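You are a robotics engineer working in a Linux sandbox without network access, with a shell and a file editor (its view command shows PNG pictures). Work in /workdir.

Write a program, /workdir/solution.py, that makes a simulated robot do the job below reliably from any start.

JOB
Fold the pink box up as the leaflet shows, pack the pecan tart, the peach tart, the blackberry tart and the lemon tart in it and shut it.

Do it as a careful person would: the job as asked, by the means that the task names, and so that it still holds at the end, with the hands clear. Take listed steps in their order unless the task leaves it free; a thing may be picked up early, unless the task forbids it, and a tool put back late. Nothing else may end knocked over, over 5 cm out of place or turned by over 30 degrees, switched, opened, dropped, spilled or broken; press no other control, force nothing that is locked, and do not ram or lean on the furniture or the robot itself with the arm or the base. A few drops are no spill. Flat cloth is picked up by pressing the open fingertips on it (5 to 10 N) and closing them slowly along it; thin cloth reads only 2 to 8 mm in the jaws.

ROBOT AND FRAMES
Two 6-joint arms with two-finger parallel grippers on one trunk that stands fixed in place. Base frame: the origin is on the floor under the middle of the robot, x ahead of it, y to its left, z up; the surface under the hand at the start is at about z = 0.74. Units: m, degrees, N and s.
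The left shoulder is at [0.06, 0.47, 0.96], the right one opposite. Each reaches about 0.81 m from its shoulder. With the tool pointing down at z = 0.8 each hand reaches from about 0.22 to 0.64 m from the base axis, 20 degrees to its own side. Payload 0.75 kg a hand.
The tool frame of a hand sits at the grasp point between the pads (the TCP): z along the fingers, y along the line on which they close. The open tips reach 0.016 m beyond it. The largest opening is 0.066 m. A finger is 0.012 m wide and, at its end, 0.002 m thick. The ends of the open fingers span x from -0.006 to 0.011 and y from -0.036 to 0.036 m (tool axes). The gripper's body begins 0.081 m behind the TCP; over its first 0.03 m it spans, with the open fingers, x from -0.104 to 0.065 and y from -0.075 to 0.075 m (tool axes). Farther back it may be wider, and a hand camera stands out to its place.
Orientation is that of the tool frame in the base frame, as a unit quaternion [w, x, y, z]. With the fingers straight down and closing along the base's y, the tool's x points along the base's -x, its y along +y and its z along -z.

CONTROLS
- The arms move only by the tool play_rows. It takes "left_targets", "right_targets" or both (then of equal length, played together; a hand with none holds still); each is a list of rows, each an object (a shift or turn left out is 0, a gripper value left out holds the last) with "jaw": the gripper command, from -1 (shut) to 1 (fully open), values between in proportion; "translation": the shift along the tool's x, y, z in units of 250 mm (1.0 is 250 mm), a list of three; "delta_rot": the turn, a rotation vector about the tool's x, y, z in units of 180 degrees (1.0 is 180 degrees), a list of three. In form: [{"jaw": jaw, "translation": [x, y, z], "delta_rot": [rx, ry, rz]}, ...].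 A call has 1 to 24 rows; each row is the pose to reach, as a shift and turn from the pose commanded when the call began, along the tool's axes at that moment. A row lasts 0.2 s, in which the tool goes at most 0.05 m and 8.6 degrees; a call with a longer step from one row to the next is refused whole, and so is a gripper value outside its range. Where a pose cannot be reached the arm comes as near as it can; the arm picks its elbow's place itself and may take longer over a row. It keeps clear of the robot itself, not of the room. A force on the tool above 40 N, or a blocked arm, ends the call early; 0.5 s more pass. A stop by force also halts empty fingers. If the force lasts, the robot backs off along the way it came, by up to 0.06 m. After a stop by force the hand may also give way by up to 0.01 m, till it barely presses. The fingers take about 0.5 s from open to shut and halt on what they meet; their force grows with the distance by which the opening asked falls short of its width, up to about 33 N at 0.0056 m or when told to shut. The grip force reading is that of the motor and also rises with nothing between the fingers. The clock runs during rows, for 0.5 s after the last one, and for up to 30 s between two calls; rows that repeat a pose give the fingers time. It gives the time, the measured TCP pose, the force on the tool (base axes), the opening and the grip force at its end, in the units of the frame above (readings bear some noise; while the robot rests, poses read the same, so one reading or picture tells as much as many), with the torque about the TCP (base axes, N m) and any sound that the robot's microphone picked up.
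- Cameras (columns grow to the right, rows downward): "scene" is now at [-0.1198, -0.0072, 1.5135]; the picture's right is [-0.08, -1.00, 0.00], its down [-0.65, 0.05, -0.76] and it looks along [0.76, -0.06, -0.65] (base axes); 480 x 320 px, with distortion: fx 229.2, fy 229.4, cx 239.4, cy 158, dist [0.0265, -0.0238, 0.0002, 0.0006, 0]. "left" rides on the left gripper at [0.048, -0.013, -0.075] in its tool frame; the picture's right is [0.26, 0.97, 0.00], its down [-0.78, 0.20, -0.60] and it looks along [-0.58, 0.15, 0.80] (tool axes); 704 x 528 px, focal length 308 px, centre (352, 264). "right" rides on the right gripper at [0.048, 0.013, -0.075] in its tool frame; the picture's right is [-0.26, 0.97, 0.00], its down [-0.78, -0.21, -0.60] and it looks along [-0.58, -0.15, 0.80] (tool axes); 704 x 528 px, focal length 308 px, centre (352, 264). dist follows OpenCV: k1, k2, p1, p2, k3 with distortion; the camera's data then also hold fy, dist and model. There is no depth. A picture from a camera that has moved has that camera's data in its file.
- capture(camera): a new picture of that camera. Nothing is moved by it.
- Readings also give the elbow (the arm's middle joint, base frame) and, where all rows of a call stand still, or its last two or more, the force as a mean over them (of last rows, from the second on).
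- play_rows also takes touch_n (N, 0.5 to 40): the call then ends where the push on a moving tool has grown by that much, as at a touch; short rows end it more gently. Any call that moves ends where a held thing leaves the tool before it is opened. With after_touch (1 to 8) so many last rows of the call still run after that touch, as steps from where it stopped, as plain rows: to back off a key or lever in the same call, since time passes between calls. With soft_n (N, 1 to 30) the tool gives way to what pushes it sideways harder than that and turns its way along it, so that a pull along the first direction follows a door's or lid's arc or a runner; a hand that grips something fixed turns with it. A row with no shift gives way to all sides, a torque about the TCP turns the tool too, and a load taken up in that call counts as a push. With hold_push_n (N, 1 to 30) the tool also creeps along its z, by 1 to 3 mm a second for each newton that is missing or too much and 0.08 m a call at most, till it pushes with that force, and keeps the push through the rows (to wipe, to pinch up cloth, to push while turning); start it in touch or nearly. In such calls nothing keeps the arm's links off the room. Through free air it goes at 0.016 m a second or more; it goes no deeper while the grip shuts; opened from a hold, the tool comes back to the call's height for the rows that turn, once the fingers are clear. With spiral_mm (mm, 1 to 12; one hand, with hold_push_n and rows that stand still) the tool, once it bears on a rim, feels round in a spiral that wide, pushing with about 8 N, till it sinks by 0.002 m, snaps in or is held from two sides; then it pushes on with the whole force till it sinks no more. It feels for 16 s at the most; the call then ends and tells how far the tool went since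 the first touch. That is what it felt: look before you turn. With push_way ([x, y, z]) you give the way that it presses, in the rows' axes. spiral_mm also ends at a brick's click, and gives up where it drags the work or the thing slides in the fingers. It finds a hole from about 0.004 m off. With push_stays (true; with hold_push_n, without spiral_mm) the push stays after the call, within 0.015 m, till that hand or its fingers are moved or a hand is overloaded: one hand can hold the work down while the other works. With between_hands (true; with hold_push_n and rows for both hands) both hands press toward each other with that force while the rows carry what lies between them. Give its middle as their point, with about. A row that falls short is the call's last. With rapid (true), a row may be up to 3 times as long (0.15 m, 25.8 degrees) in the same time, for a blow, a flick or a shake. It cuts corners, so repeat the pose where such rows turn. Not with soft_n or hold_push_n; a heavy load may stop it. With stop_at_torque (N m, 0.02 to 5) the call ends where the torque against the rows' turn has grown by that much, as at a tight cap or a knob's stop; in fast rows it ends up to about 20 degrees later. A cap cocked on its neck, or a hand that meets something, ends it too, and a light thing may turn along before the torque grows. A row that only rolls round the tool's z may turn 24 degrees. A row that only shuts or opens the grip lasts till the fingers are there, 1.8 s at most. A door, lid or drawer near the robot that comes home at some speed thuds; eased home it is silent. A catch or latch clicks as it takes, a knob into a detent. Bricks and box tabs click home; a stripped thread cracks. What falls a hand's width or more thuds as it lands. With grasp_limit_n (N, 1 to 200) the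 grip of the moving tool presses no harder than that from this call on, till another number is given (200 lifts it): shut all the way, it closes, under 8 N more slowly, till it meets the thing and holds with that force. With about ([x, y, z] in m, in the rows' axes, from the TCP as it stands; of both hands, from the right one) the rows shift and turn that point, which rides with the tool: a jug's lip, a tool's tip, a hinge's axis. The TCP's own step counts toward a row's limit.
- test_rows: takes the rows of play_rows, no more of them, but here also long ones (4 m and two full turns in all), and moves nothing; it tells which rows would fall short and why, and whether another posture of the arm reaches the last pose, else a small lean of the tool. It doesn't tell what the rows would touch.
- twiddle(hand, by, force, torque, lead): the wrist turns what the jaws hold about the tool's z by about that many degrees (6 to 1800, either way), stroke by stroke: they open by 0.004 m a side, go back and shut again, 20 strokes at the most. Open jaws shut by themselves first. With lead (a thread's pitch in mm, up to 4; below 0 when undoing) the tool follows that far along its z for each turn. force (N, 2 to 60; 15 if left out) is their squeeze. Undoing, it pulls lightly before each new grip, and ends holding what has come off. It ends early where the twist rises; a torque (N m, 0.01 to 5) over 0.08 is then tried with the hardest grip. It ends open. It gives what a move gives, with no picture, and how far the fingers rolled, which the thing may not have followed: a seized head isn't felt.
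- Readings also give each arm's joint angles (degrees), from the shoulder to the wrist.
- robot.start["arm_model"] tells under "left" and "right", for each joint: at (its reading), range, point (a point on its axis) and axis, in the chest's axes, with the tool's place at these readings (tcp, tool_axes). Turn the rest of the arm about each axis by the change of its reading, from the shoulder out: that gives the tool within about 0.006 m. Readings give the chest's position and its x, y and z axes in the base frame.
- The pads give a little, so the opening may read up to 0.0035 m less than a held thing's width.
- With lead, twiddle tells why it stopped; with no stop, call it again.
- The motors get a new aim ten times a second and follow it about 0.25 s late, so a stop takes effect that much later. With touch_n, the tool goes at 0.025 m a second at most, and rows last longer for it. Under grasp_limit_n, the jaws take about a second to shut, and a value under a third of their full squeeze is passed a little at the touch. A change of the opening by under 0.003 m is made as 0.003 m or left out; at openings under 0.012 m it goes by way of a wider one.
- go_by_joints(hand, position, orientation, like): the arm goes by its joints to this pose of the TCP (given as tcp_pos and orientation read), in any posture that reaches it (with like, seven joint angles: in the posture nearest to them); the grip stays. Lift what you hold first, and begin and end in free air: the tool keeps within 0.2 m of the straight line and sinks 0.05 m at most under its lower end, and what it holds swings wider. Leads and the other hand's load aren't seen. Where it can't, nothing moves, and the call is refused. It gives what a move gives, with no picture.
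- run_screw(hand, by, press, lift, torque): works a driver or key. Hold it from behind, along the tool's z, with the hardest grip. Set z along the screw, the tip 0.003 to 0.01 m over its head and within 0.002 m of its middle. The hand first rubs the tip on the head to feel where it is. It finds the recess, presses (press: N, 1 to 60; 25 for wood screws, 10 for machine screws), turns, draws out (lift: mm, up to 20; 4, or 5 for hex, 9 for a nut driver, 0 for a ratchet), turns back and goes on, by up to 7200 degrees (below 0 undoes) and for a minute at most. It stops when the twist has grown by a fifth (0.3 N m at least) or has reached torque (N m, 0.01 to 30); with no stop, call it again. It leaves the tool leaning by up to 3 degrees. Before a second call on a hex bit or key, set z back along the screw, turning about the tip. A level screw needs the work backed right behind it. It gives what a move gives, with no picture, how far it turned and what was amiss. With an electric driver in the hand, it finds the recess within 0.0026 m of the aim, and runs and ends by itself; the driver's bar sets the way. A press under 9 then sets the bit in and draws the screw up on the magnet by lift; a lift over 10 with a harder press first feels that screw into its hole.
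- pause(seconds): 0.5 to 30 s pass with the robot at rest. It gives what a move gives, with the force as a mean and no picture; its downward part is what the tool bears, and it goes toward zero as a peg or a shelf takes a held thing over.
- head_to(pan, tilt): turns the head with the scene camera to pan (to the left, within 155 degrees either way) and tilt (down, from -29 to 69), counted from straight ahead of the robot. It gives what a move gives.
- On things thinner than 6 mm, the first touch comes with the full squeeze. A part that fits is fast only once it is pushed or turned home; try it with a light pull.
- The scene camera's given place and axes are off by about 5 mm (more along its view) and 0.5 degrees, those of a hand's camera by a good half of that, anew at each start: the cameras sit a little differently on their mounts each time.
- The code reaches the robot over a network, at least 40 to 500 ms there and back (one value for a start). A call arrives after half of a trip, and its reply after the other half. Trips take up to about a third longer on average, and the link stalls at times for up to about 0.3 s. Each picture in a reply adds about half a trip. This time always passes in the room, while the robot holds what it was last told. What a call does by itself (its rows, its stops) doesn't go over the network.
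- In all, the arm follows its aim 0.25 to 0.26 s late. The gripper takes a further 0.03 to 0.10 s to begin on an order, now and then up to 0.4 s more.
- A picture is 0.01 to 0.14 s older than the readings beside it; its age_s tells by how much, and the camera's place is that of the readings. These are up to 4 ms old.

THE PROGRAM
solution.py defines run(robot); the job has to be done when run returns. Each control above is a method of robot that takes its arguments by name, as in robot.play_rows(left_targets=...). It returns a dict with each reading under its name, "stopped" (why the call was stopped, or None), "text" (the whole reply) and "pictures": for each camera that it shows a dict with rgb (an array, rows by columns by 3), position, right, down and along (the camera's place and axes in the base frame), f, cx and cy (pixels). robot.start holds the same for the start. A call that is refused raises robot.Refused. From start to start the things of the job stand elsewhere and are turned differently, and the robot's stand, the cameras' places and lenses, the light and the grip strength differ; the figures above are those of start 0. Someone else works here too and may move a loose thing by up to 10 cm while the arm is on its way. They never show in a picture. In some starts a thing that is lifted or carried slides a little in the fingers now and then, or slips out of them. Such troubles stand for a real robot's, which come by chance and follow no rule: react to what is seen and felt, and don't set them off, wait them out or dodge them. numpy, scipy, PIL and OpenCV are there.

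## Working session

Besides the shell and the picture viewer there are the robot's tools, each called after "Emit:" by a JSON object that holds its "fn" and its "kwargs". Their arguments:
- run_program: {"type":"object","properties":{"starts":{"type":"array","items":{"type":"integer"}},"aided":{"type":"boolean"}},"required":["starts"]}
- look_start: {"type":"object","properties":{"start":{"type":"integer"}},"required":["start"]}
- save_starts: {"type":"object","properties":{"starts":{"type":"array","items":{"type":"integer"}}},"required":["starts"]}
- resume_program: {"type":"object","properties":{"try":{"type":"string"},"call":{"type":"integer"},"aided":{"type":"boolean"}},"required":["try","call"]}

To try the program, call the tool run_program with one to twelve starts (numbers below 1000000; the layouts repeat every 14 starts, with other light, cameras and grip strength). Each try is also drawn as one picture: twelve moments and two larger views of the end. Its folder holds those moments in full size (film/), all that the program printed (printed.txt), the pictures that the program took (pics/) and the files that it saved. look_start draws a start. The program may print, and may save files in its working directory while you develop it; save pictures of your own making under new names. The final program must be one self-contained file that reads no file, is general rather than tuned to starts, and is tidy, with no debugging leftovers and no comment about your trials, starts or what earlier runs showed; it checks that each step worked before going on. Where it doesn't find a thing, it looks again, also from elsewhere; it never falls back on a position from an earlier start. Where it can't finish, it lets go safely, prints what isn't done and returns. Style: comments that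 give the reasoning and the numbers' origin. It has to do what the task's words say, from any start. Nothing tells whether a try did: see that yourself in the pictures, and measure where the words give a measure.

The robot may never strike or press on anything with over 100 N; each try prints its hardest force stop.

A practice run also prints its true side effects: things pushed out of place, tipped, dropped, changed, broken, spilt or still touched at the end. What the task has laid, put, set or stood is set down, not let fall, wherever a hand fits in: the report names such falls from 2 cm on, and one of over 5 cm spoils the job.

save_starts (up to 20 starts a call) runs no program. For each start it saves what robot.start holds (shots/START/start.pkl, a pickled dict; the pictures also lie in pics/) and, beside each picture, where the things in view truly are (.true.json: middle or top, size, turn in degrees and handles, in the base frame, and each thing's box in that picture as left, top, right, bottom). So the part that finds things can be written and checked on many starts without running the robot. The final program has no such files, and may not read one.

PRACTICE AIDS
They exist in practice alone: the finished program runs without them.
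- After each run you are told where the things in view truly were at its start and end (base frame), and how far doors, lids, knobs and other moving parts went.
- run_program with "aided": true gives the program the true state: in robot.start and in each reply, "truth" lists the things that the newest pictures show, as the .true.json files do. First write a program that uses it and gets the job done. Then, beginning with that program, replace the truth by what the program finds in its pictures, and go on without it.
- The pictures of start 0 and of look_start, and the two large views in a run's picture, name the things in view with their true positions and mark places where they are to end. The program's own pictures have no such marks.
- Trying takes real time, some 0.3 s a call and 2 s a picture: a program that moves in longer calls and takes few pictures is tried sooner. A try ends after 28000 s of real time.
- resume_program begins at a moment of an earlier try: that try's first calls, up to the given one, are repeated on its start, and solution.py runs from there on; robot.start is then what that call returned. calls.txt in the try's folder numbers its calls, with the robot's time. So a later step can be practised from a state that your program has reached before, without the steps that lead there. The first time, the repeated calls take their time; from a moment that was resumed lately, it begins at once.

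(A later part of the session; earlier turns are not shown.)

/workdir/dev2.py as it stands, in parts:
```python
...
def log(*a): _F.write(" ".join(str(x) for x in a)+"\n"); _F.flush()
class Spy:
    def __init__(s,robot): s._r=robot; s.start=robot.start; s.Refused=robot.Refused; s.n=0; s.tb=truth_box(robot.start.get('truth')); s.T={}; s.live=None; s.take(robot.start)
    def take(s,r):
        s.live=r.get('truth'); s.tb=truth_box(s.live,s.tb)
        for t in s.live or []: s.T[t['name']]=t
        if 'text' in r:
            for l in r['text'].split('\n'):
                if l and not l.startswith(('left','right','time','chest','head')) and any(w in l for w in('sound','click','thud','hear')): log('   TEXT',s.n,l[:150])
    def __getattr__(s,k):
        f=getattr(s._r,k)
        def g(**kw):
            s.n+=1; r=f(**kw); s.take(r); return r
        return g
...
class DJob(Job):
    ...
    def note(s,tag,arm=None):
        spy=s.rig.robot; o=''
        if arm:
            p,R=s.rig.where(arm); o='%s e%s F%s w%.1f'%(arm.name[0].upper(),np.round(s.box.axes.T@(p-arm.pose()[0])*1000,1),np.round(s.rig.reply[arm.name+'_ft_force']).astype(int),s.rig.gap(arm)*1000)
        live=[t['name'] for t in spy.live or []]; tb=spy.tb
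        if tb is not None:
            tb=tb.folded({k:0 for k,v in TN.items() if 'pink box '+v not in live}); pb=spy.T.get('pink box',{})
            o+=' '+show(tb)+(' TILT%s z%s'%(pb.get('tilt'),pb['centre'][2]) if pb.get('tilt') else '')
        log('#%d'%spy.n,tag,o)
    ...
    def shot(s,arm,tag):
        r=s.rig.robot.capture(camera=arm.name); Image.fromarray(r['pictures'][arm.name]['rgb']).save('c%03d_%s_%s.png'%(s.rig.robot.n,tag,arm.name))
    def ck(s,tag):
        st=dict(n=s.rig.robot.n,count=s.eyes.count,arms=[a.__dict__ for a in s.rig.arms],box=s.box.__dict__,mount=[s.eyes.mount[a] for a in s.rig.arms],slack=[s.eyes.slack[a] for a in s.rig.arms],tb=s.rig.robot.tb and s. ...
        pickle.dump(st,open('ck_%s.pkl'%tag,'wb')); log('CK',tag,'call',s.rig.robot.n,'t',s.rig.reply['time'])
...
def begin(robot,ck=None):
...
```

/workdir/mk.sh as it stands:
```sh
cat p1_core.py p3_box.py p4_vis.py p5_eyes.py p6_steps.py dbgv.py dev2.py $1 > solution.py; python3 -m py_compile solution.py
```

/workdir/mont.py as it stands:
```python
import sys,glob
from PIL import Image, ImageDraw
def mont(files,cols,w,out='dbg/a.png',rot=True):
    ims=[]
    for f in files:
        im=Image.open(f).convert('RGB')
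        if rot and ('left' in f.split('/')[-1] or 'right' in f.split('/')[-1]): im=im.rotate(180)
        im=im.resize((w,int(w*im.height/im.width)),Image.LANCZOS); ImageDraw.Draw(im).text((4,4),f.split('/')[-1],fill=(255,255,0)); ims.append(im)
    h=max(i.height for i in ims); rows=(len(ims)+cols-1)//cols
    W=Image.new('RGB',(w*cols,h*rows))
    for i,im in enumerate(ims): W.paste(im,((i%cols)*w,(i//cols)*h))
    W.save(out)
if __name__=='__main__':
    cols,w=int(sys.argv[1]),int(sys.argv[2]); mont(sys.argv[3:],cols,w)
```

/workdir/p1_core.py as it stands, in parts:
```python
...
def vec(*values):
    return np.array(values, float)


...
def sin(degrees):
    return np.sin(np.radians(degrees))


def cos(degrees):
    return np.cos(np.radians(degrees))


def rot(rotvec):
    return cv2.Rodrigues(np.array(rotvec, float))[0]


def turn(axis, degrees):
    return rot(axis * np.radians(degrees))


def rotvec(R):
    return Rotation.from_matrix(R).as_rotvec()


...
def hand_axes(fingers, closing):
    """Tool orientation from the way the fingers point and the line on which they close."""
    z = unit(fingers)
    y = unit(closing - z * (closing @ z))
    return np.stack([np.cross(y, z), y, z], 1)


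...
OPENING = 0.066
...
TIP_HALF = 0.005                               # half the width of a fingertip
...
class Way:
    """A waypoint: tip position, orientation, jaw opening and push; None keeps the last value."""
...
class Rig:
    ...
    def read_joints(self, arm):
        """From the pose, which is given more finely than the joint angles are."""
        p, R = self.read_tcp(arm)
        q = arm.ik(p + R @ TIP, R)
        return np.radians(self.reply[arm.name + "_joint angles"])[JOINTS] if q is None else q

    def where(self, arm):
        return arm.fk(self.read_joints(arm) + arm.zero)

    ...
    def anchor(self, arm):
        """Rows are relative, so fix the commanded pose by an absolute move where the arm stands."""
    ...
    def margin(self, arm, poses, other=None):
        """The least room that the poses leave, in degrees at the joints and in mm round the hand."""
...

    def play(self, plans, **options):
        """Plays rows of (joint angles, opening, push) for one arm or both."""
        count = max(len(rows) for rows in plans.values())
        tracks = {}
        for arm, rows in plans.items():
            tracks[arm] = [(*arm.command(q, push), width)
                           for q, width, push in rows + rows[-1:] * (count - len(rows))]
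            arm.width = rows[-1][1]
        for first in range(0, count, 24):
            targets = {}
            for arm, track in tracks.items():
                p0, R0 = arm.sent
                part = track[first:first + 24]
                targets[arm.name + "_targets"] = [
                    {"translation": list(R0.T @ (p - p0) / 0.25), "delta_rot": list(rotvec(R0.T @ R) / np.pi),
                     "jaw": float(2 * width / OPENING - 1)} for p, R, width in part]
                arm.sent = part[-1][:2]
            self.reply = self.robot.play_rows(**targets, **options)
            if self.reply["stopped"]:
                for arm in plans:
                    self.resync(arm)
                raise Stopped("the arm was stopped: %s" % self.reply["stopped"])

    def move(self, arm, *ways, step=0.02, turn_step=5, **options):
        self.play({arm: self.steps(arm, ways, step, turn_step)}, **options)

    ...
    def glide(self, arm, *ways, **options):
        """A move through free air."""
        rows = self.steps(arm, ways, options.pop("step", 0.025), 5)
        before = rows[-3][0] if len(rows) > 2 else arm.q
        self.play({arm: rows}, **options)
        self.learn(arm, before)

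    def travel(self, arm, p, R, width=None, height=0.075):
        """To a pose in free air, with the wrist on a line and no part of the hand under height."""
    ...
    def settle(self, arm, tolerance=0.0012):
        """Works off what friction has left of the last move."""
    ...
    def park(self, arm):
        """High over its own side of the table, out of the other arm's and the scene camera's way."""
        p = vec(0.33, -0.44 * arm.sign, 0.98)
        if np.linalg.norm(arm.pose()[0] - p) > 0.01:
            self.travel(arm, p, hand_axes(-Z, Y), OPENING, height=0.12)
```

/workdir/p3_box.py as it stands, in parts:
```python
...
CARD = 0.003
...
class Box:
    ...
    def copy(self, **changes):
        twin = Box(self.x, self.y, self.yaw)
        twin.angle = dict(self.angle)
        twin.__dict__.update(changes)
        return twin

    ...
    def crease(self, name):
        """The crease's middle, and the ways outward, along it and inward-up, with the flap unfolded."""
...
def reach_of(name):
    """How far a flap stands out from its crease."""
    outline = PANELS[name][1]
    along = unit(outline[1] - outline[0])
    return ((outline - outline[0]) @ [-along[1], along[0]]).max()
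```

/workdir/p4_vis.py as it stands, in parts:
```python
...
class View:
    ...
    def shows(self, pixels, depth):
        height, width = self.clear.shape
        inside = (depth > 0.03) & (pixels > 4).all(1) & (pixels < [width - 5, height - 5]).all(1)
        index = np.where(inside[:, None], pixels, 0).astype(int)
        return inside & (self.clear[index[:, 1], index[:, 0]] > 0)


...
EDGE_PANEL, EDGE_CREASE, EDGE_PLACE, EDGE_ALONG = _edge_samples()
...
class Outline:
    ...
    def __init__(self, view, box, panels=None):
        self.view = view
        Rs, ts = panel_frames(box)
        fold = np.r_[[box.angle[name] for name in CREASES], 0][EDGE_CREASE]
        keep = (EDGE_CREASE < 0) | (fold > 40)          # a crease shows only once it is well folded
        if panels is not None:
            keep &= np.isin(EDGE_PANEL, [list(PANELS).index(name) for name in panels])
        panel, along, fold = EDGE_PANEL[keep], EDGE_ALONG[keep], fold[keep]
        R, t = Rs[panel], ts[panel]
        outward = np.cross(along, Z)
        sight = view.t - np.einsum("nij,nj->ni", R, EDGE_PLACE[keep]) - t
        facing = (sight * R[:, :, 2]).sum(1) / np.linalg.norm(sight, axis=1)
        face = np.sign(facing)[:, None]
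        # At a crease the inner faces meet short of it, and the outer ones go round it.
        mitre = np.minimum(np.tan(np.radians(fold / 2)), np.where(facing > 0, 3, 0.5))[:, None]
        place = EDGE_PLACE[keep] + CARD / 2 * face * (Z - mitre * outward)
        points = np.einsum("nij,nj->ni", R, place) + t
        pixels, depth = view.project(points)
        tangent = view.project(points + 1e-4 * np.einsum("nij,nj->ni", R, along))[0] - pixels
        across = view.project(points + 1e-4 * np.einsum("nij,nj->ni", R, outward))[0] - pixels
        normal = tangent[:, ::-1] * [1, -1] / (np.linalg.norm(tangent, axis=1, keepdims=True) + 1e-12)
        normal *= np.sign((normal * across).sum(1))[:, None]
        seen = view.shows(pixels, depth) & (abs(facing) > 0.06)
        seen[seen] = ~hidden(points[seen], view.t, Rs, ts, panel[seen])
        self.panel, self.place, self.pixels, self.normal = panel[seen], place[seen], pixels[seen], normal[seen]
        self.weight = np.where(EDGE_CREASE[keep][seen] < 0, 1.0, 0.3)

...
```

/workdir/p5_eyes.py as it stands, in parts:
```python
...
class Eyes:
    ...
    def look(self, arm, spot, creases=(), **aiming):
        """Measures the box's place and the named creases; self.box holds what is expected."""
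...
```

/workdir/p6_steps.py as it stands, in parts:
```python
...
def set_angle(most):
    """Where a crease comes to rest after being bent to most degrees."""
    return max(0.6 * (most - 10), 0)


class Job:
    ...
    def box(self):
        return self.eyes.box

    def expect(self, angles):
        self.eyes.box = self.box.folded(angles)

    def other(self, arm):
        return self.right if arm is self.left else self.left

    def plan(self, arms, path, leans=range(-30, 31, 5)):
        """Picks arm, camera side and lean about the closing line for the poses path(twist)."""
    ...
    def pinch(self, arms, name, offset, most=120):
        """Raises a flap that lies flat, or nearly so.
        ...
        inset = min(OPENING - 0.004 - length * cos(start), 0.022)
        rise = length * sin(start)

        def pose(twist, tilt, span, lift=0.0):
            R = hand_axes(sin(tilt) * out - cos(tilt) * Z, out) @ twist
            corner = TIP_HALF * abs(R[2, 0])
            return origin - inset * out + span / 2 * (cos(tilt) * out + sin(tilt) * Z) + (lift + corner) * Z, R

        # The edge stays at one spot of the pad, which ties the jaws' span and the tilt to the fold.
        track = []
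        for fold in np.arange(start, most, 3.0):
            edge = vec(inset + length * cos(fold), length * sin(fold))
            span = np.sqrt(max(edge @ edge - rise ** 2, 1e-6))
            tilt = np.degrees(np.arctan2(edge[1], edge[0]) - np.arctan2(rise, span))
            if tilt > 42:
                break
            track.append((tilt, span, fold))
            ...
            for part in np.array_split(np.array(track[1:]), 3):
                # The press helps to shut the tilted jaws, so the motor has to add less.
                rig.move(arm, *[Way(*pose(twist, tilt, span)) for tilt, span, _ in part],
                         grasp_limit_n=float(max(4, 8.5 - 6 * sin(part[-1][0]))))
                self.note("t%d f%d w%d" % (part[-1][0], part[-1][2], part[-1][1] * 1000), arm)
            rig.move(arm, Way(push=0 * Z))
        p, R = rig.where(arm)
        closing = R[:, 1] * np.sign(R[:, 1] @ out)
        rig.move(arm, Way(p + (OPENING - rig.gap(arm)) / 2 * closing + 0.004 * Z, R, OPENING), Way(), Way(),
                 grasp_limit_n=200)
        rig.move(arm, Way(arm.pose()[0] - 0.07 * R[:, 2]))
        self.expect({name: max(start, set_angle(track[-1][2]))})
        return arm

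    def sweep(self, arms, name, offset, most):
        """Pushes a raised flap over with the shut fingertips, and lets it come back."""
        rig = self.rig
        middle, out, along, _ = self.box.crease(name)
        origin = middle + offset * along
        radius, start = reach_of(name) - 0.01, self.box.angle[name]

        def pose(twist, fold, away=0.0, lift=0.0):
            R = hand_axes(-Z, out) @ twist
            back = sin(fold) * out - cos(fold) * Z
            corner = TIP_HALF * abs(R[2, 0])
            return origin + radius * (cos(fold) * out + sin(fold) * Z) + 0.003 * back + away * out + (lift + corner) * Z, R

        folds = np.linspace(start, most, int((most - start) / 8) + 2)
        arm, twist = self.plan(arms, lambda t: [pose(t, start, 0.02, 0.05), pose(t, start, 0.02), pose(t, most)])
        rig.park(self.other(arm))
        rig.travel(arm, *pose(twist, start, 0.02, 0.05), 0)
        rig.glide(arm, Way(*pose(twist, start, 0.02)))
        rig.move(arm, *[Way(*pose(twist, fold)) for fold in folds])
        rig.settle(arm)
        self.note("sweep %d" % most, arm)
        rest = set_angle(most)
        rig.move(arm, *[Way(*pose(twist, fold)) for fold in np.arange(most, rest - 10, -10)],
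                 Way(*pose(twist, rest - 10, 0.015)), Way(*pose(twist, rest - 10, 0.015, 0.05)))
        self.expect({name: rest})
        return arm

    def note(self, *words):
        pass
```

```bash
cd /workdir; python3 - <<'EOF'
s=open('p6_steps.py').read()
a=s.index('    def sweep('); b=s.index('    def note(')
s=s[:a]+'''    def rake(self, arms, name, offset, most):
        """Bends a raised flap over to most degrees, or as far toward that as the jaws' span allows.

        The inner fingertip pins the card, and the outer one closes toward it over the crease.
        """
        rig = self.rig
        middle, out, along, _ = self.box.crease(name)
        length, tilt = reach_of(name), 30
        inset = min(OPENING - 0.005 - length * cos(self.box.angle[name]), 0.8 * length)
        pin = middle + offset * along + CARD / 2 * Z - inset * out
        # The flap's edge must stay 2 mm short of the inner pad.
        pad = -(inset - 0.002) * sin(tilt) + np.sqrt(length ** 2 - ((inset - 0.002) * cos(tilt)) ** 2)
        most = min(most, 180 - np.degrees(np.arcsin((pad * cos(tilt) + CARD) / length)))
        last = (inset * sin(most) + CARD / 2 * (1 + cos(most))) / sin(most - tilt)

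        def way(twist, tilt, span, lift=0.0):
            p, R = self.rocked(pin, out, twist, tilt, span, lift)
            return Way(p, R, span)

        over = min(OPENING, inset / cos(tilt) + 0.003)
        arm, twist = self.plan(arms, lambda t: [self.rocked(pin, out, t, *step) for step in
                                                ((0, OPENING, 0.07), (0, OPENING), (tilt, over), (tilt, last))])
        rig.park(self.other(arm))
        rig.travel(arm, *self.rocked(pin, out, twist, 0, OPENING, 0.08), OPENING)
        rig.glide(arm, way(twist, 0, OPENING, 0.006))
        rig.settle(arm)
        rig.move(arm, way(twist, 0, OPENING), step=0.003)
        rig.move(arm, Way(push=-10 * Z))
        self.note("rake", arm)
        rig.move(arm, way(twist, tilt, over), way(twist, tilt, last), step=0.004)
        self.note("most %d inset %d last %.1f" % (most, inset * 1000, last * 1000), arm)
        rig.move(arm, way(twist, tilt, over), way(twist, 0, OPENING), Way(push=0 * Z), step=0.005)
        rig.move(arm, way(twist, 0, OPENING, 0.07))
        self.expect({name: max(self.box.angle[name], set_angle(most))})
        return arm

    @staticmethod
    def rocked(pin, out, twist, tilt, span, lift=0.0):
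        """The pose with the inner fingertip on pin, and the outer one raised by rocking over it."""
        R = hand_axes(sin(tilt) * out - cos(tilt) * Z, out) @ twist
        corner = TIP_HALF * abs(R[2, 0])       # a hand that leans stands on a corner of its tip
        return pin + span / 2 * (cos(tilt) * out + sin(tilt) * Z) + (lift + corner) * Z, R

'''+s[b:]
a=s.index("            R = hand_axes(sin(tilt) * out - cos(tilt) * Z, out) @ twist\n            corner"); b=s.index('        # The edge stays')
s=s[:a]+"            return self.rocked(origin - inset * out, out, twist, tilt, span, lift)\n\n"+s[b:]
s=s.replace("* closing + 0.004 * Z, R, OPENING)","* closing + 0.004 * Z + (inset - 0.005) * out, R, OPENING)")
open('p6_steps.py','w').write(s)
EOF
cat > e1.py <<'EOF'
def main(robot):
    j,_=begin(robot,'023_start8/ck_side-p.pkl'); rig,eyes=j.rig,j.eyes; L,R=rig.arms
    for name,off in(('side-',0.04),('side+',-0.04)):
        spot=(0.05*(1 if '+' in name else -1),0.03,0.02)
        for k in range(4):
            if j.box.angle[name]>45: break
            arm=j.pinch([L],name,off); eyes.look(arm,spot,[name])
        for most in((150,155,160) if '-' in name else (150,160,170)):
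            arm=j.rake([L],name,off,most); eyes.look(arm,spot,[name])
            if j.box.angle[name]>84: break
        j.ck(name)
EOF
sh mk.sh e1.py
```

```text
(no output)
```

Emit:
{"fn": "resume_program", "kwargs": {"try": "023_start8", "call": 68, "aided": true}}

```text
start 8: the program ran to its end; ended at 185 s after 33 calls; force stops 0; side effects: none; picture: runs/024_start8/film.png
truly, at the start (base frame, m): pink box middle [0.445, 0.049, 0.741], turned 1.0 degrees; pecan tart middle [0.453, -0.267, 0.755], turned -179.0 degrees; pink box inside top [0.445, 0.051, 0.743], turned 1.0 degrees; peach tart middle [0.371, -0.269, 0.755], turned -142.0 degrees; blackberry tart middle [0.455, -0.357, 0.755], turned -105.0 degrees; lemon tart middle [0.373, -0.359, 0.755], turned -68.0 degrees; small baking sheet middle [0.413, -0.313, 0.744], turned -179.0 degrees; pink box left side middle [0.343, 0.048, 0.741], turned to -0.0 degrees (shut 90.0, open 0.0); pink box left front ear middle [0.344, -0.059, 0.741], turned to -0.0 degrees (shut 90.0, open 0.0); pink box left back ear middle [0.342, 0.155, 0.741], turned to 0.0 degrees (shut 90.0, open 0.0); pink box front wall middle [0.446, -0.058, 0.741], turned to -0.0 degrees (shut 90.0, open 0.0); pink box wall top middle [0.446, -0.087, 0.741], turned to -0.0 degrees (shut 90.0, open 0.0); pink box inner wall middle [0.446, -0.115, 0.741], turned to 0.0 degrees (shut 90.0, open 0.0); pink box back wall middle [0.444, 0.157, 0.741], turned to -0.0 degrees (shut 90.0, open 0.0); pink box left lid wing middle [0.351, 0.261, 0.741], turned to 0.0 degrees (shut 90.0, open 0.0); pink box right side middle [0.547, 0.05, 0.741], turned to -0.0 degrees (shut 90.0, open 0.0)
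truly, at the end (base frame, m): pink box middle [0.482, 0.053, 0.742], turned 2.0 degrees; pecan tart middle [0.453, -0.267, 0.755], turned -179.0 degrees; pink box inside top [0.482, 0.054, 0.743], turned 2.0 degrees; peach tart middle [0.371, -0.269, 0.755], turned -142.0 degrees; blackberry tart middle [0.455, -0.357, 0.755], turned -105.0 degrees; lemon tart middle [0.373, -0.359, 0.755], turned -68.0 degrees; pink box left side middle [0.397, 0.05, 0.766], turned to 69.9 degrees (shut 90.0, open 0.0); pink box left back ear middle [0.393, 0.156, 0.765], turned to -0.7 degrees (shut 90.0, open 0.0); pink box left front ear middle [0.4, -0.058, 0.765], turned to -0.6 degrees (shut 90.0, open 0.0); pink box back wall middle [0.478, 0.16, 0.742], turned to -0.0 degrees (shut 90.0, open 0.0); pink box front wall middle [0.486, -0.055, 0.742], turned to 0.2 degrees (shut 90.0, open 0.0); pink box left lid wing middle [0.383, 0.262, 0.742], turned to 0.0 degrees (shut 90.0, open 0.0); pink box wall top middle [0.487, -0.084, 0.742], turned to -0.1 degrees (shut 90.0, open 0.0); pink box lid middle [0.475, 0.262, 0.741], turned to 0.0 degrees (shut 90.0, open 0.0); pink box right side middle [0.584, 0.056, 0.742], turned to 0.5 degrees (shut 90.0, open 0.0); pink box inner wall middle [0.488, -0.112, 0.742], turned to -0.1 degrees (shut 90.0, open 0.0)
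truly, parts that move: pink box left side turns from 90 (shut) to 0 (open) degrees: -0 at the start, -0 to 136.8 on the way, 69.9 at the end; pink box left front ear turns from 90 (shut) to 0 (open) degrees: -0 at the start, -3.7 to -0 on the way, -0.6 at the end; pink box left back ear turns from 90 (shut) to 0 (open) degrees: 0 at the start, -3.6 to 0.1 on the way, -0.7 at the end; pink box front wall turns from 90 (shut) to 0 (open) degrees: -0 at the start, -0 to 0.4 on the way, 0.2 at the end; pink box wall top turns from 90 (shut) to 0 (open) degrees: -0 at the start, -0.1 to -0 on the way, -0.1 at the end; pink box inner wall turns from 90 (shut) to 0 (open) degrees: 0 at the start, -0.1 to 0 on the way, -0.1 at the end; pink box back wall turns from 90 (shut) to 0 (open) degrees: -0 at the start, -0 to 0.9 on the way, -0 at the end; pink box left lid wing turns from 90 (shut) to 0 (open) degrees: 0 at the start, 0 to 0 on the way, 0 at the end
```

```bash
cd /workdir; cut -c1-200 runs/024_start8/log.txt | head -30; python3 mont.py 3 530 runs/024_start8/v*.png
```

```text
#74 rake L e[ 1.5  1.2 -0.7] F[-3  2 15] w65.9 (460.0 44.0 3.0) S-=54
#75 most 144 inset 30 last 19.7 L e[-4.9  0.5  0.6] F[-13   7  23] w20.3 (459.0 44.0 3.0) S-=127
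LOOK12 (469.5 45.8 3.5) S-=55 sup 141/286 
  true (466.0 46.0 3.0) S-=62
#85 rake L e[-0.3 -4.8 -0.6] F[ 1  0 10] w65.9 (466.0 46.0 3.0) S-=62
#86 most 146 inset 31 last 20.0 L e[-8.8 -2.8  0.4] F[-13   5  22] w20.3 (465.0 47.0 2.0) S-=128
LOOK13 (475.0 54.1 2.6) S-=65 sup 179/214 
  true (475.0 51.0 2.0) S-=66
#96 rake L e[ 4.  -1.8 -0.9] F[-5  3 10] w65.9 (475.0 51.0 2.0) S-=66
#97 most 155 inset 39 last 20.2 L e[-6.3 -0.3  0.8] F[-14   7  22] w21.8 (475.0 51.0 2.0) S-=137 FE-=-4 BE-=-4
LOOK14 (480.3 55.4 1.9) S-=71 sup 195/267 
  true (482.0 53.0 2.0) S-=70
CK side- call 101 t 185.1
Traceback (most recent call last):
  File "solution.py", line 1063, in run
    try: main(robot)
         ~~~~^^^^^^^
  File "solution.py", line 1071, in main
    arm=j.pinch([L],name,off); eyes.look(arm,spot,[name])
  File "solution.py", line 912, in pinch
    arm, twist = self.plan(arms, lambda t: [pose(t, -3, OPENING, 0.07), pose(t, -3, OPENING)]
                 ~~~~~~~~~^^^^^^^^^^^^^^^^^^^^^^^^^^^^^^^^^^^^^^^^^^^^^^^^^^^^^^^^^^^^^^^^^^^
  File "solution.py", line 885, in plan
    return self.rig.choose(options)
           ~~~~~~~~~~~~~~~^^^^^^^^^
  File "solution.py", line 259, in choose
    raise Trouble("no way to reach the work")
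<run_path>.Trouble: no way to reach the work
```

View /workdir/dbg/a.png

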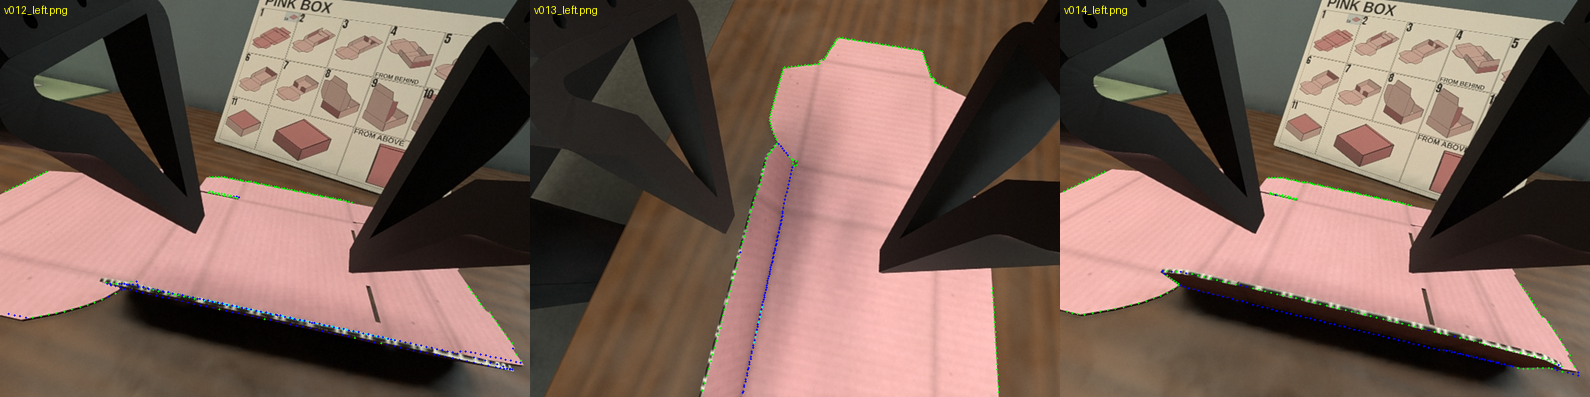

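```bash
cd /workdir; python3 - <<'EOF'
s=open('p6_steps.py').read()
s=s.replace("def rake(self, arms, name, offset, most):","def rake(self, arms, name, offset, most, hold=3):")
s=s.replace('''        self.note("most %d inset''','''        rig.reply = rig.robot.pause(seconds=hold)
        self.note("most %d inset''')
open('p6_steps.py','w').write(s)
s=open('p4_vis.py').read()
s=s.replace("seen = view.shows(pixels, depth) & (abs(facing) > 0.06)","# Inside a fold there is no edge to see, and a face seen edge-on is too narrow.\n        seen = view.shows(pixels, depth) & (abs(facing) > 0.15) & ((fold == 0) | (facing < 0))")
s=s.replace('''self.weight = np.where(EDGE_CREASE[keep][seen] < 0, 1.0, 0.3)''','''# A crease is rounded, and a face that hangs over lies in deep shade.
        self.weight = (np.where(fold == 0, 1.0, 0.3) * np.where(face[:, 0] * R[:, 2, 2] < -0.1, 0.3, 1))[seen]''')
open('p4_vis.py','w').write(s)
EOF
cat > e1.py <<'EOF'
def main(robot):
    j,_=begin(robot,'024_start8/ck_side-.pkl'); rig,eyes=j.rig,j.eyes; L,R=rig.arms
    name='side-'; spot=(-0.05,0.03,0.02)
    arm=j.rake([L],name,0.04,142,30); eyes.look(arm,spot,[name])
    name='wing-'; spot=(-0.05,0.2,0.02)
    for k in range(4):
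        if j.box.angle[name]>42: break
        arm=j.pinch([L],name,0.015); eyes.look(arm,spot,[name])
    for most,hold in((140,1),(140,20),(160,3),(175,10)):
        arm=j.rake([L],name,0.015,most,hold); eyes.look(arm,spot,[name])
EOF
sh mk.sh e1.py
```

```text
(no output)
```

Emit:
{"fn": "resume_program", "kwargs": {"try": "024_start8", "call": 101, "aided": true}}

```text
start 8: the program ran to its end; ended at 255 s after 26 calls; force stops 0; side effects: none; picture: runs/025_start8/film.png
truly, at the start (base frame, m): pink box middle [0.445, 0.049, 0.741], turned 1.0 degrees; pecan tart middle [0.453, -0.267, 0.755], turned -179.0 degrees; pink box inside top [0.445, 0.051, 0.743], turned 1.0 degrees; peach tart middle [0.371, -0.269, 0.755], turned -142.0 degrees; blackberry tart middle [0.455, -0.357, 0.755], turned -105.0 degrees; lemon tart middle [0.373, -0.359, 0.755], turned -68.0 degrees; small baking sheet middle [0.413, -0.313, 0.744], turned -179.0 degrees; pink box left side middle [0.343, 0.048, 0.741], turned to -0.0 degrees (shut 90.0, open 0.0); pink box left front ear middle [0.344, -0.059, 0.741], turned to -0.0 degrees (shut 90.0, open 0.0); pink box left back ear middle [0.342, 0.155, 0.741], turned to 0.0 degrees (shut 90.0, open 0.0); pink box front wall middle [0.446, -0.058, 0.741], turned to -0.0 degrees (shut 90.0, open 0.0); pink box wall top middle [0.446, -0.087, 0.741], turned to -0.0 degrees (shut 90.0, open 0.0); pink box inner wall middle [0.446, -0.115, 0.741], turned to 0.0 degrees (shut 90.0, open 0.0); pink box back wall middle [0.444, 0.157, 0.741], turned to -0.0 degrees (shut 90.0, open 0.0); pink box left lid wing middle [0.351, 0.261, 0.741], turned to 0.0 degrees (shut 90.0, open 0.0); pink box right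 side middle [0.547, 0.05, 0.741], turned to -0.0 degrees (shut 90.0, open 0.0)
truly, at the end (base frame, m): pink box middle [0.479, 0.054, 0.742], turned 3.0 degrees; pecan tart middle [0.453, -0.267, 0.755], turned -179.0 degrees; pink box inside top [0.479, 0.056, 0.743], turned 3.0 degrees; peach tart middle [0.371, -0.269, 0.755], turned -142.0 degrees; blackberry tart middle [0.455, -0.357, 0.755], turned -105.0 degrees; lemon tart middle [0.373, -0.359, 0.755], turned -68.0 degrees; pink box lid middle [0.468, 0.263, 0.741], turned to 0.0 degrees (shut 90.0, open 0.0); pink box left lid wing middle [0.376, 0.261, 0.742], turned to 0.2 degrees (shut 90.0, open 0.0); pink box lid flap middle [0.463, 0.36, 0.742], turned to 0.1 degrees (shut 90.0, open 0.0); pink box left back ear middle [0.39, 0.156, 0.766], turned to -0.7 degrees (shut 90.0, open 0.0); pink box right lid wing middle [0.559, 0.271, 0.742], turned to 0.4 degrees (shut 90.0, open 0.0); pink box back wall middle [0.473, 0.161, 0.741], turned to -0.0 degrees (shut 90.0, open 0.0); pink box right back ear middle [0.575, 0.166, 0.742], turned to 0.4 degrees (shut 90.0, open 0.0); pink box left side middle [0.396, 0.05, 0.766], turned to 75.1 degrees (shut 90.0, open 0.0); pink box right side middle [0.581, 0.06, 0.742], turned to 0.6 degrees (shut 90.0, open 0.0); small baking sheet middle [0.413, -0.313, 0.744], turned -179.0 degrees
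truly, parts that move: pink box left side turns from 90 (shut) to 0 (open) degrees: -0 at the start, -0 to 136.8 on the way, 75.1 at the end; pink box left front ear turns from 90 (shut) to 0 (open) degrees: -0 at the start, -3.7 to -0 on the way, -0.5 at the end; pink box left back ear turns from 90 (shut) to 0 (open) degrees: 0 at the start, -3.6 to 0.1 on the way, -0.7 at the end; pink box front wall turns from 90 (shut) to 0 (open) degrees: -0 at the start, -0 to 0.4 on the way, 0.2 at the end; pink box wall top turns from 90 (shut) to 0 (open) degrees: -0 at the start, -0.1 to -0 on the way, -0.1 at the end; pink box inner wall turns from 90 (shut) to 0 (open) degrees: 0 at the start, -0.1 to 0 on the way, -0.1 at the end; pink box back wall turns from 90 (shut) to 0 (open) degrees: -0 at the start, -0 to 0.2 on the way, -0 at the end; pink box left lid wing turns from 90 (shut) to 0 (open) degrees: 0 at the start, -0.3 to 0.2 on the way, 0.2 at the end
```

```bash
cd /workdir; cut -c1-200 runs/025_start8/log.txt | head -30
```

```text
#107 rake L e[ 2.1  3.9 -0.7] F[-4  3 18] w65.5 (483.0 52.0 2.0) S-=70
#109 most 142 inset 40 last 27.5 L e[-0.7  2.7  0.1] F[-8  4 22] w26.9 (484.0 51.0 2.0) S-=131
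LOOK15 (485.3 53.7 2.2) S-=75 sup 190/206 
  true (486.0 49.0 2.0) S-=75
#120 pinch L e[-1.7  3.4  1.5] F[-9  3 29] w51.1 (486.0 49.0 2.0) S-=75
#121 t14 f21 w61 L e[ 6.7  5.  -5.2] F[-2  0 10] w21.5 (482.0 51.0 2.0) S-=75
#122 t27 f39 w59 L e[  1.5   9.2 -13.4] F[-7  2  2] w0.0 (479.0 54.0 3.0) S-=75
#123 t40 f57 w55 L e[  3.6  12.5 -17.2] F[-8  2  3] w0.0 (479.0 54.0 3.0) S-=75
 ~~~~~~~~~~~~~~~^^^^^^^^^^^^^^^^^^^^^^^^^^^^^^^^^^^^^^^^^^^^^^
  File "solution.py", line 344, in travel
    self.play({arm: [(vec(*(np.interp(m, length, column) for column in path.T)), width, np.zeros(3))
    ~~~~~~~~~^^^^^^^^^^^^^^^^^^^^^^^^^^^^^^^^^^^^^^^^^^^^^^^^^^^^^^^^^^^^^^^^^^^^^^^^^^^^^^^^^^^^^^^
                     for m in marks]})
                     ^^^^^^^^^^^^^^^^^
  File "solution.py", line 300, in play
    self.reply = self.robot.play_rows(**targets, **options)
                 ~~~~~~~~~~~~~~~~~~~~^^^^^^^^^^^^^^^^^^^^^^
  File "solution.py", line 1021, in g
    s.n+=1; r=f(**kw); s.take(r); return r
              ~^^^^^^
           ~~~~~~~~~~~~^^
Refused: row 1 steps farther than a row can; nothing moved
```

```bash
cd /workdir
python3 - <<'EOF'
s=open('p1_core.py').read()
s=s.replace('''        for first in range(0, count, 24):
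            targets''','''        tracks = self.split(tracks)
        for first in range(0, max(len(track) for track in tracks.values()), 24):
            targets''')
s=s.replace('''    def play(self, plans''','''    @staticmethod
    def split(tracks):
        """Cuts rows that would step farther than a row may (0.05 m, 8.6 degrees)."""
        last = {arm: arm.sent for arm in tracks}
        result = {arm: [] for arm in tracks}
        for row in zip(*tracks.values()):
            moves = [(arm, p - last[arm][0], rotvec(last[arm][1].T @ R), width)
                     for arm, (p, R, width) in zip(tracks, row)]
            count = 1 + int(max(max(np.linalg.norm(shift) / 0.047, np.linalg.norm(spin) / 0.143)
                                for _, shift, spin, _ in moves))
            for arm, shift, spin, width in moves:
                p0, R0 = last[arm]
                result[arm] += [(p0 + f * shift, R0 @ rot(f * spin), width)
                                for f in np.arange(1, count + 1) / count]
                last[arm] = result[arm][-1][:2]
        return result

    def play(self, plans''')
open('p1_core.py','w').write(s)
s=open('dev2.py').read()
s=s.replace("        live=[t['name']","        if arm and JL: o+=' dq%s way%s'%(np.degrees(s.rig.read_joints(arm)+arm.zero-arm.q).round(2),arm.way.round().astype(int))\n        live=[t['name']").replace("class Spy:","JL=False\nclass Spy:")
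open('dev2.py','w').write(s)
EOF
cat > e1.py <<'EOF'
JL=True
def main(robot):
    j,_=begin(robot,'024_start8/ck_side-.pkl'); rig,eyes=j.rig,j.eyes; L,R=rig.arms
    log(np.degrees(L.lead).round(2))
    for name,off in(('wing-',0.015),('flap',0)):
      for lean in(0,20):
        middle,out,along,_=j.box.crease(name); pin=middle+off*along+CARD/2*Z-0.0185*out
        arm,tw=j.plan([L],lambda t:[j.rocked(pin,out,t,-3,OPENING,h) for h in(0.07,0)],[lean,-lean])
        P=lambda h:j.rocked(pin,out,tw,-3,OPENING,h)
        rig.travel(L,*P(0.08),OPENING); j.note('hover',L); log(np.degrees(L.q).round())
        rig.glide(L,Way(*P(0.03))); j.note('30',L)
        rig.glide(L,Way(*P(0.006))); j.note('6',L)
        rig.settle(L); j.note('settle',L)
        rig.move(L,Way(*P(0.0)),step=0.003); j.note('0',L)
        rig.move(L,Way(push=-17*Z)); j.note('press',L); j.shot(L,'press')
        rig.move(L,Way(push=0*Z)); j.note('free',L)
        rig.glide(L,Way(*P(0.08))); j.note('up',L)
    log(np.degrees(L.lead).round(2))
EOF
sh mk.sh e1.py
```

```text
(no output)
```

Emit:
{"fn": "resume_program", "kwargs": {"try": "024_start8", "call": 101, "aided": true}}

```text
start 8: the program ran to its end; ended at 231 s after 38 calls; force stops 0; side effects: none; picture: runs/026_start8/film.png
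truly, at the start (base frame, m): pink box middle [0.445, 0.049, 0.741], turned 1.0 degrees; pecan tart middle [0.453, -0.267, 0.755], turned -179.0 degrees; pink box inside top [0.445, 0.051, 0.743], turned 1.0 degrees; peach tart middle [0.371, -0.269, 0.755], turned -142.0 degrees; blackberry tart middle [0.455, -0.357, 0.755], turned -105.0 degrees; lemon tart middle [0.373, -0.359, 0.755], turned -68.0 degrees; small baking sheet middle [0.413, -0.313, 0.744], turned -179.0 degrees; pink box left side middle [0.343, 0.048, 0.741], turned to -0.0 degrees (shut 90.0, open 0.0); pink box left front ear middle [0.344, -0.059, 0.741], turned to -0.0 degrees (shut 90.0, open 0.0); pink box left back ear middle [0.342, 0.155, 0.741], turned to 0.0 degrees (shut 90.0, open 0.0); pink box front wall middle [0.446, -0.058, 0.741], turned to -0.0 degrees (shut 90.0, open 0.0); pink box wall top middle [0.446, -0.087, 0.741], turned to -0.0 degrees (shut 90.0, open 0.0); pink box inner wall middle [0.446, -0.115, 0.741], turned to 0.0 degrees (shut 90.0, open 0.0); pink box back wall middle [0.444, 0.157, 0.741], turned to -0.0 degrees (shut 90.0, open 0.0); pink box left lid wing middle [0.351, 0.261, 0.741], turned to 0.0 degrees (shut 90.0, open 0.0); pink box right side middle [0.547, 0.05, 0.741], turned to -0.0 degrees (shut 90.0, open 0.0)
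truly, at the end (base frame, m): pink box middle [0.482, 0.052, 0.742], turned 2.0 degrees; pecan tart middle [0.453, -0.267, 0.755], turned -179.0 degrees; pink box inside top [0.482, 0.054, 0.743], turned 2.0 degrees; peach tart middle [0.371, -0.269, 0.755], turned -142.0 degrees; blackberry tart middle [0.455, -0.357, 0.755], turned -105.0 degrees; lemon tart middle [0.373, -0.359, 0.755], turned -68.0 degrees; pink box lid flap middle [0.472, 0.359, 0.741], turned to -0.0 degrees (shut 90.0, open 0.0); pink box lid middle [0.475, 0.262, 0.742], turned to 0.0 degrees (shut 90.0, open 0.0); pink box left lid wing middle [0.383, 0.262, 0.742], turned to 0.0 degrees (shut 90.0, open 0.0); pink box right lid wing middle [0.566, 0.268, 0.742], turned to 0.4 degrees (shut 90.0, open 0.0); pink box back wall middle [0.478, 0.16, 0.742], turned to -0.0 degrees (shut 90.0, open 0.0); pink box left back ear middle [0.393, 0.156, 0.765], turned to -0.7 degrees (shut 90.0, open 0.0); pink box right back ear middle [0.58, 0.163, 0.742], turned to 0.5 degrees (shut 90.0, open 0.0); small baking sheet middle [0.413, -0.313, 0.744], turned -179.0 degrees; pink box left side middle [0.397, 0.049, 0.766], turned to 69.9 degrees (shut 90.0, open 0.0); pink box right side middle [0.584, 0.056, 0.742], turned to 0.5 degrees (shut 90.0, open 0.0)
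truly, parts that move: pink box left side turns from 90 (shut) to 0 (open) degrees: -0 at the start, -0 to 69.9 on the way, 69.9 at the end; pink box left front ear turns from 90 (shut) to 0 (open) degrees: -0 at the start, -0.6 to -0 on the way, -0.6 at the end; pink box left back ear turns from 90 (shut) to 0 (open) degrees: 0 at the start, -0.7 to 0 on the way, -0.7 at the end; pink box front wall turns from 90 (shut) to 0 (open) degrees: -0 at the start, -0 to 0.2 on the way, 0.2 at the end; pink box wall top turns from 90 (shut) to 0 (open) degrees: -0 at the start, -0.1 to -0 on the way, -0.1 at the end; pink box inner wall turns from 90 (shut) to 0 (open) degrees: 0 at the start, -0.1 to 0 on the way, -0.1 at the end; pink box back wall turns from 90 (shut) to 0 (open) degrees: -0 at the start, -0 to -0 on the way, -0 at the end; pink box left lid wing turns from 90 (shut) to 0 (open) degrees: 0 at the start, 0 to 0 on the way, 0 at the end
```

```bash
cd /workdir; cut -c1-200 runs/026_start8/log.txt | sed 's/ w6[0-9.]* / /; s/(48.*//' | head -44; python3 mont.py 2 600 runs/026_start8/c*.png
```

```text
[[-0.31 -1.85 -0.75 -0.3  -0.59 -0.81]
 [ 0.48  0.69  0.42  0.7   0.35  0.3 ]]
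#102 hover L e[-0.5 -0.5  8.7] F[ 7 -4 -3] dq[-0.12 -1.41  0.13  0.57  0.69  0.21] way[-1 -1  1  1  1  1] 
[ 31.  16. 114.  -2.  47. 125.]
#103 30 L e[-0.5  0.8  1.3] F[ 1 -1  2] dq[-0.14 -0.4   0.37  0.23 -0.18  0.06] way[-1  1  1 -1 -1  1] 
#104 6 L e[-0.2  0.1  0.1] F[0 0 3] dq[-0.17 -0.08  0.13  0.55 -0.15 -0.24] way[-1  1  1 -1 -1  1] 
#104 settle L e[-0.2  0.1  0.1] F[0 0 3] dq[-0.17 -0.08  0.13  0.55 -0.15 -0.24] way[-1  1  1 -1 -1  1] 
#105 0 L e[-0.8  0.4  0.1] F[-2  2  6] dq[-0.2  -0.16  0.3   0.66 -0.24 -0.31] way[-1  1  1 -1 -1  1] 
#106 press L e[-0.8  0.7 -0.1] F[ 3  0 24] dq[-0.15 -0.11  0.26  0.39 -0.17  0.2 ] way[-1  1  1 -1 -1  1] 
#108 free L e[-0.9  0.6  0.1] F[-2  0  8] dq[-0.13 -0.14  0.27  0.39 -0.14  0.23] way[-1  1  1 -1 -1  1] 
#109 up L e[ 1.4 -2.   9.7] F[ 0 -1 -5] dq[-0.1  -1.42 -0.08  0.59  0.44 -0.03] way[-1 -1 -1  1  1 -1] 
#110 hover L e[-2.5 -3.  -1.1] F[-5  4  2] dq[ 0.45  0.19 -0.09  0.29  0.08  0.33] way[ 1  1 -1 -1  1  1] 
[ 40.  24. 104. -19.  65. 142.]
#111 30 L e[-2.1 -2.5 -0.1] F[0 0 3] dq[ 0.47  0.07 -0.08  0.09  0.19  0.17] way[ 1  1  1 -1 -1  1] 
#112 6 L e[-2.9 -2.3 -0.1] F[ 1 -1  2] dq[ 0.46 -0.12  0.25  0.18 -0.12 -0.1 ] way[ 1  1  1 -1 -1  1] 
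#114 settle L e[-4.7 -6.2 -1.9] F[-4  4  1] dq[ 0.93  0.23 -0.05  0.53 -0.16 -0.27] way[ 1  1 -1  1  1 -1] 
#115 0 L e[-2.8 -6.4  0.5] F[-5  3  7] dq[ 0.99  0.05 -0.27  0.1   0.15 -0.04] way[ 1  1 -1 -1 -1  1] 
#116 press L e[-2.4 -7.   0.1] F[-2  2 27] dq[ 0.76  0.11 -0.43  0.62  0.06 -1.53] way[ 1  1 -1 -1 -1  1] 
#118 free L e[-2.5 -7.   0.7] F[-5  3  7] dq[ 1.06  0.13 -0.47  0.07  0.35 -0.55] way[ 1  1 -1 -1 -1  1] 
#119 up L e[-4.4 -9.3  6.6] F[ 0  0 -4] dq[ 1.07 -1.28  0.25  0.81 -0.31 -0.32] way[ 1 -1 -1  1  1 -1] 
#120 hover L e[ 0.8  1.  -1.9] F[-7  1  1] dq[-0.47  0.29 -0.03  0.78 -0.2  -0.22] way[-1  1 -1  1 -1 -1] 
[ 14.  25. 100.   4.  55.  14.]
#121 30 L e[-1.9  1.  -3.8] F[1 1 2] dq[-0.51  0.36  0.34  1.24 -0.34 -0.84] way[-1  1  1  1 -1 -1] 
#122 6 L e[-1.5  1.4 -0.2] F[-1  1  3] dq[-0.46 -0.08  0.26  0.94  0.1  -0.27] way[-1  1  1  1 -1 -1] 
#124 settle L e[2.6 8.7 3.3] F[ 7 -2 -5] dq[-1.2  -0.52  0.15 -0.06  0.2  -0.02] way[-1 -1  1 -1  1  1] 
#125 0 L e[ 0.9  9.2 -0.2] F[-2  0  8] dq[-1.18  0.01  0.02 -0.18  0.4   0.15] way[-1  1  1  0 -1  0] 
#126 press L e[ 1.3  9.4 -0.5] F[-1  0 23] dq[-1.2  -0.03  0.18 -0.21  0.04  0.47] way[-1  1  1  0 -1  0] 
#128 free L e[ 1.2  9.2 -0.4] F[ 0  1 13] dq[-1.24  0.01  0.09 -0.03  0.2   0.31] way[-1  1  1  0 -1  0] 
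#129 up L e[ 4.7 11.2  2.8] F[ 0  0 -5] dq[-1.45 -0.42  0.05 -0.39 -0.19  0.2 ] way[-1 -1 -1 -1  1  1] 
#130 hover L e[-2.4 -8.3  3.1] F[ 6 -2 -4] dq[ 1.02 -0.44 -0.04  0.64  0.25 -0.55] way[ 1 -1  1 -1 -1  1] 
[ 17.  15. 118.  -8.  27.  27.]
#131 30 L e[-3.1 -8.6 -0.9] F[1 0 3] dq[ 1.1   0.11  0.02  0.79 -0.13 -0.95] way[ 1  1  1 -1 -1  1] 
#132 6 L e[-3.4 -8.4  0.1] F[1 0 3] dq[ 1.04 -0.1   0.17  1.34 -0.18 -1.54] way[ 1  1  1 -1 -1  1] 
#134 settle L e[ -1.9 -15.2   2.4] F[-1  0 -6] dq[ 1.85 -0.08 -0.65  1.75  0.56 -1.39] way[ 1 -1 -1  1  1 -1] 
#135 0 L e[  0.1 -14.7   2.9] F[-6  1  9] dq[ 1.95 -0.05 -0.66 -0.71  0.24  0.86] way[ 1  1 -1 -1 -1  1] 
#136 press L e[  0.1 -14.7   2.4] F[-1  0 20] dq[ 1.92  0.06 -0.78 -0.14  0.36 -1.34] way[ 1  1 -1 -1 -1  1] 
#138 free L e[  0.6 -14.9   2.6] F[-5  1 13] dq[ 1.97  0.07 -0.81 -0.72  0.3   0.3 ] way[ 1  1 -1 -1 -1  1] 
#139 up L e[ -2.9 -16.3   4.4] F[ 0  0 -5] dq[ 2.12 -0.41 -0.34  0.3   0.25  0.35] way[ 1 -1 -1  1  1 -1] 
[[-2.05 -0.66 -0.85 -2.22 -0.19 -0.49]
 [ 1.94  1.02  0.03  0.17  0.23  1.63]]
```

View /workdir/dbg/a.png

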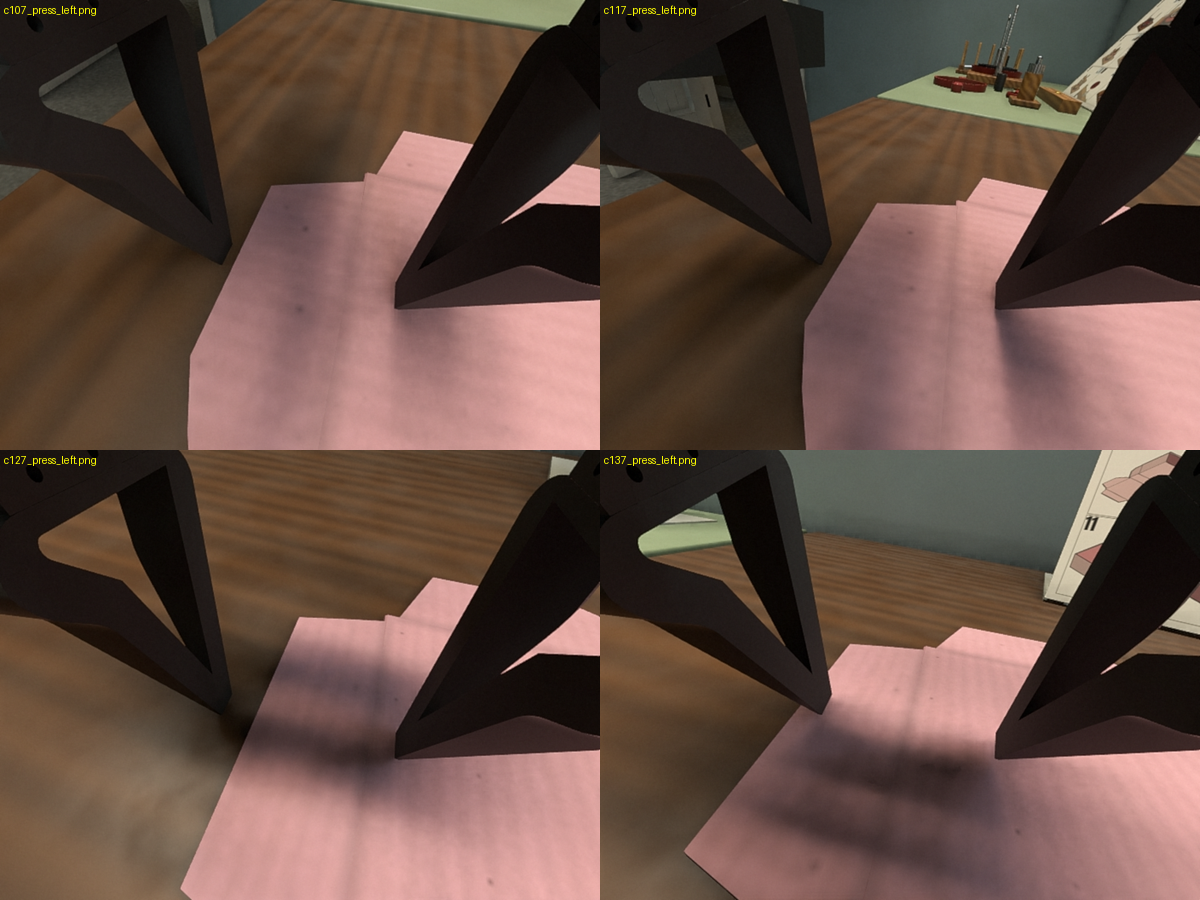

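```bash
cd /workdir; cat > e2.py <<'EOF'
def main(robot):
    j,_=begin(robot); rig=j.rig; rng=np.random.default_rng(0); D=[]
    for a in rig.arms: a.lead[:]=0; rig.anchor(a)
    for a in rig.arms:
        rig.park(j.other(a)); n=0
        while n<22:
            p=vec(rng.uniform(0.3,0.53),-a.sign*rng.uniform(-0.05,0.4),0.81); R=turn(Z,rng.uniform(0,360))@turn(Y,rng.uniform(0,40))@turn(Z,rng.uniform(0,360))@hand_axes(-Z,Y)
            if rig.margin(a,[(p,R)])<10: continue
            n+=1; rig.travel(a,p,R); q=a.q.copy(); s=rng.choice([-1,1],6)
            for sg in(s,-s):
                rig.play({a:[(q-sg*np.radians(k),OPENING,0*Z) for k in(2.5,2.5,2,1.5,1,0.5,0)]})
                D.append((a.name,q,sg,q-rig.read_joints(a)))
    pickle.dump(D,open('D.pkl','wb'))
EOF
sh mk.sh e2.py
```

```text
(no output)
```

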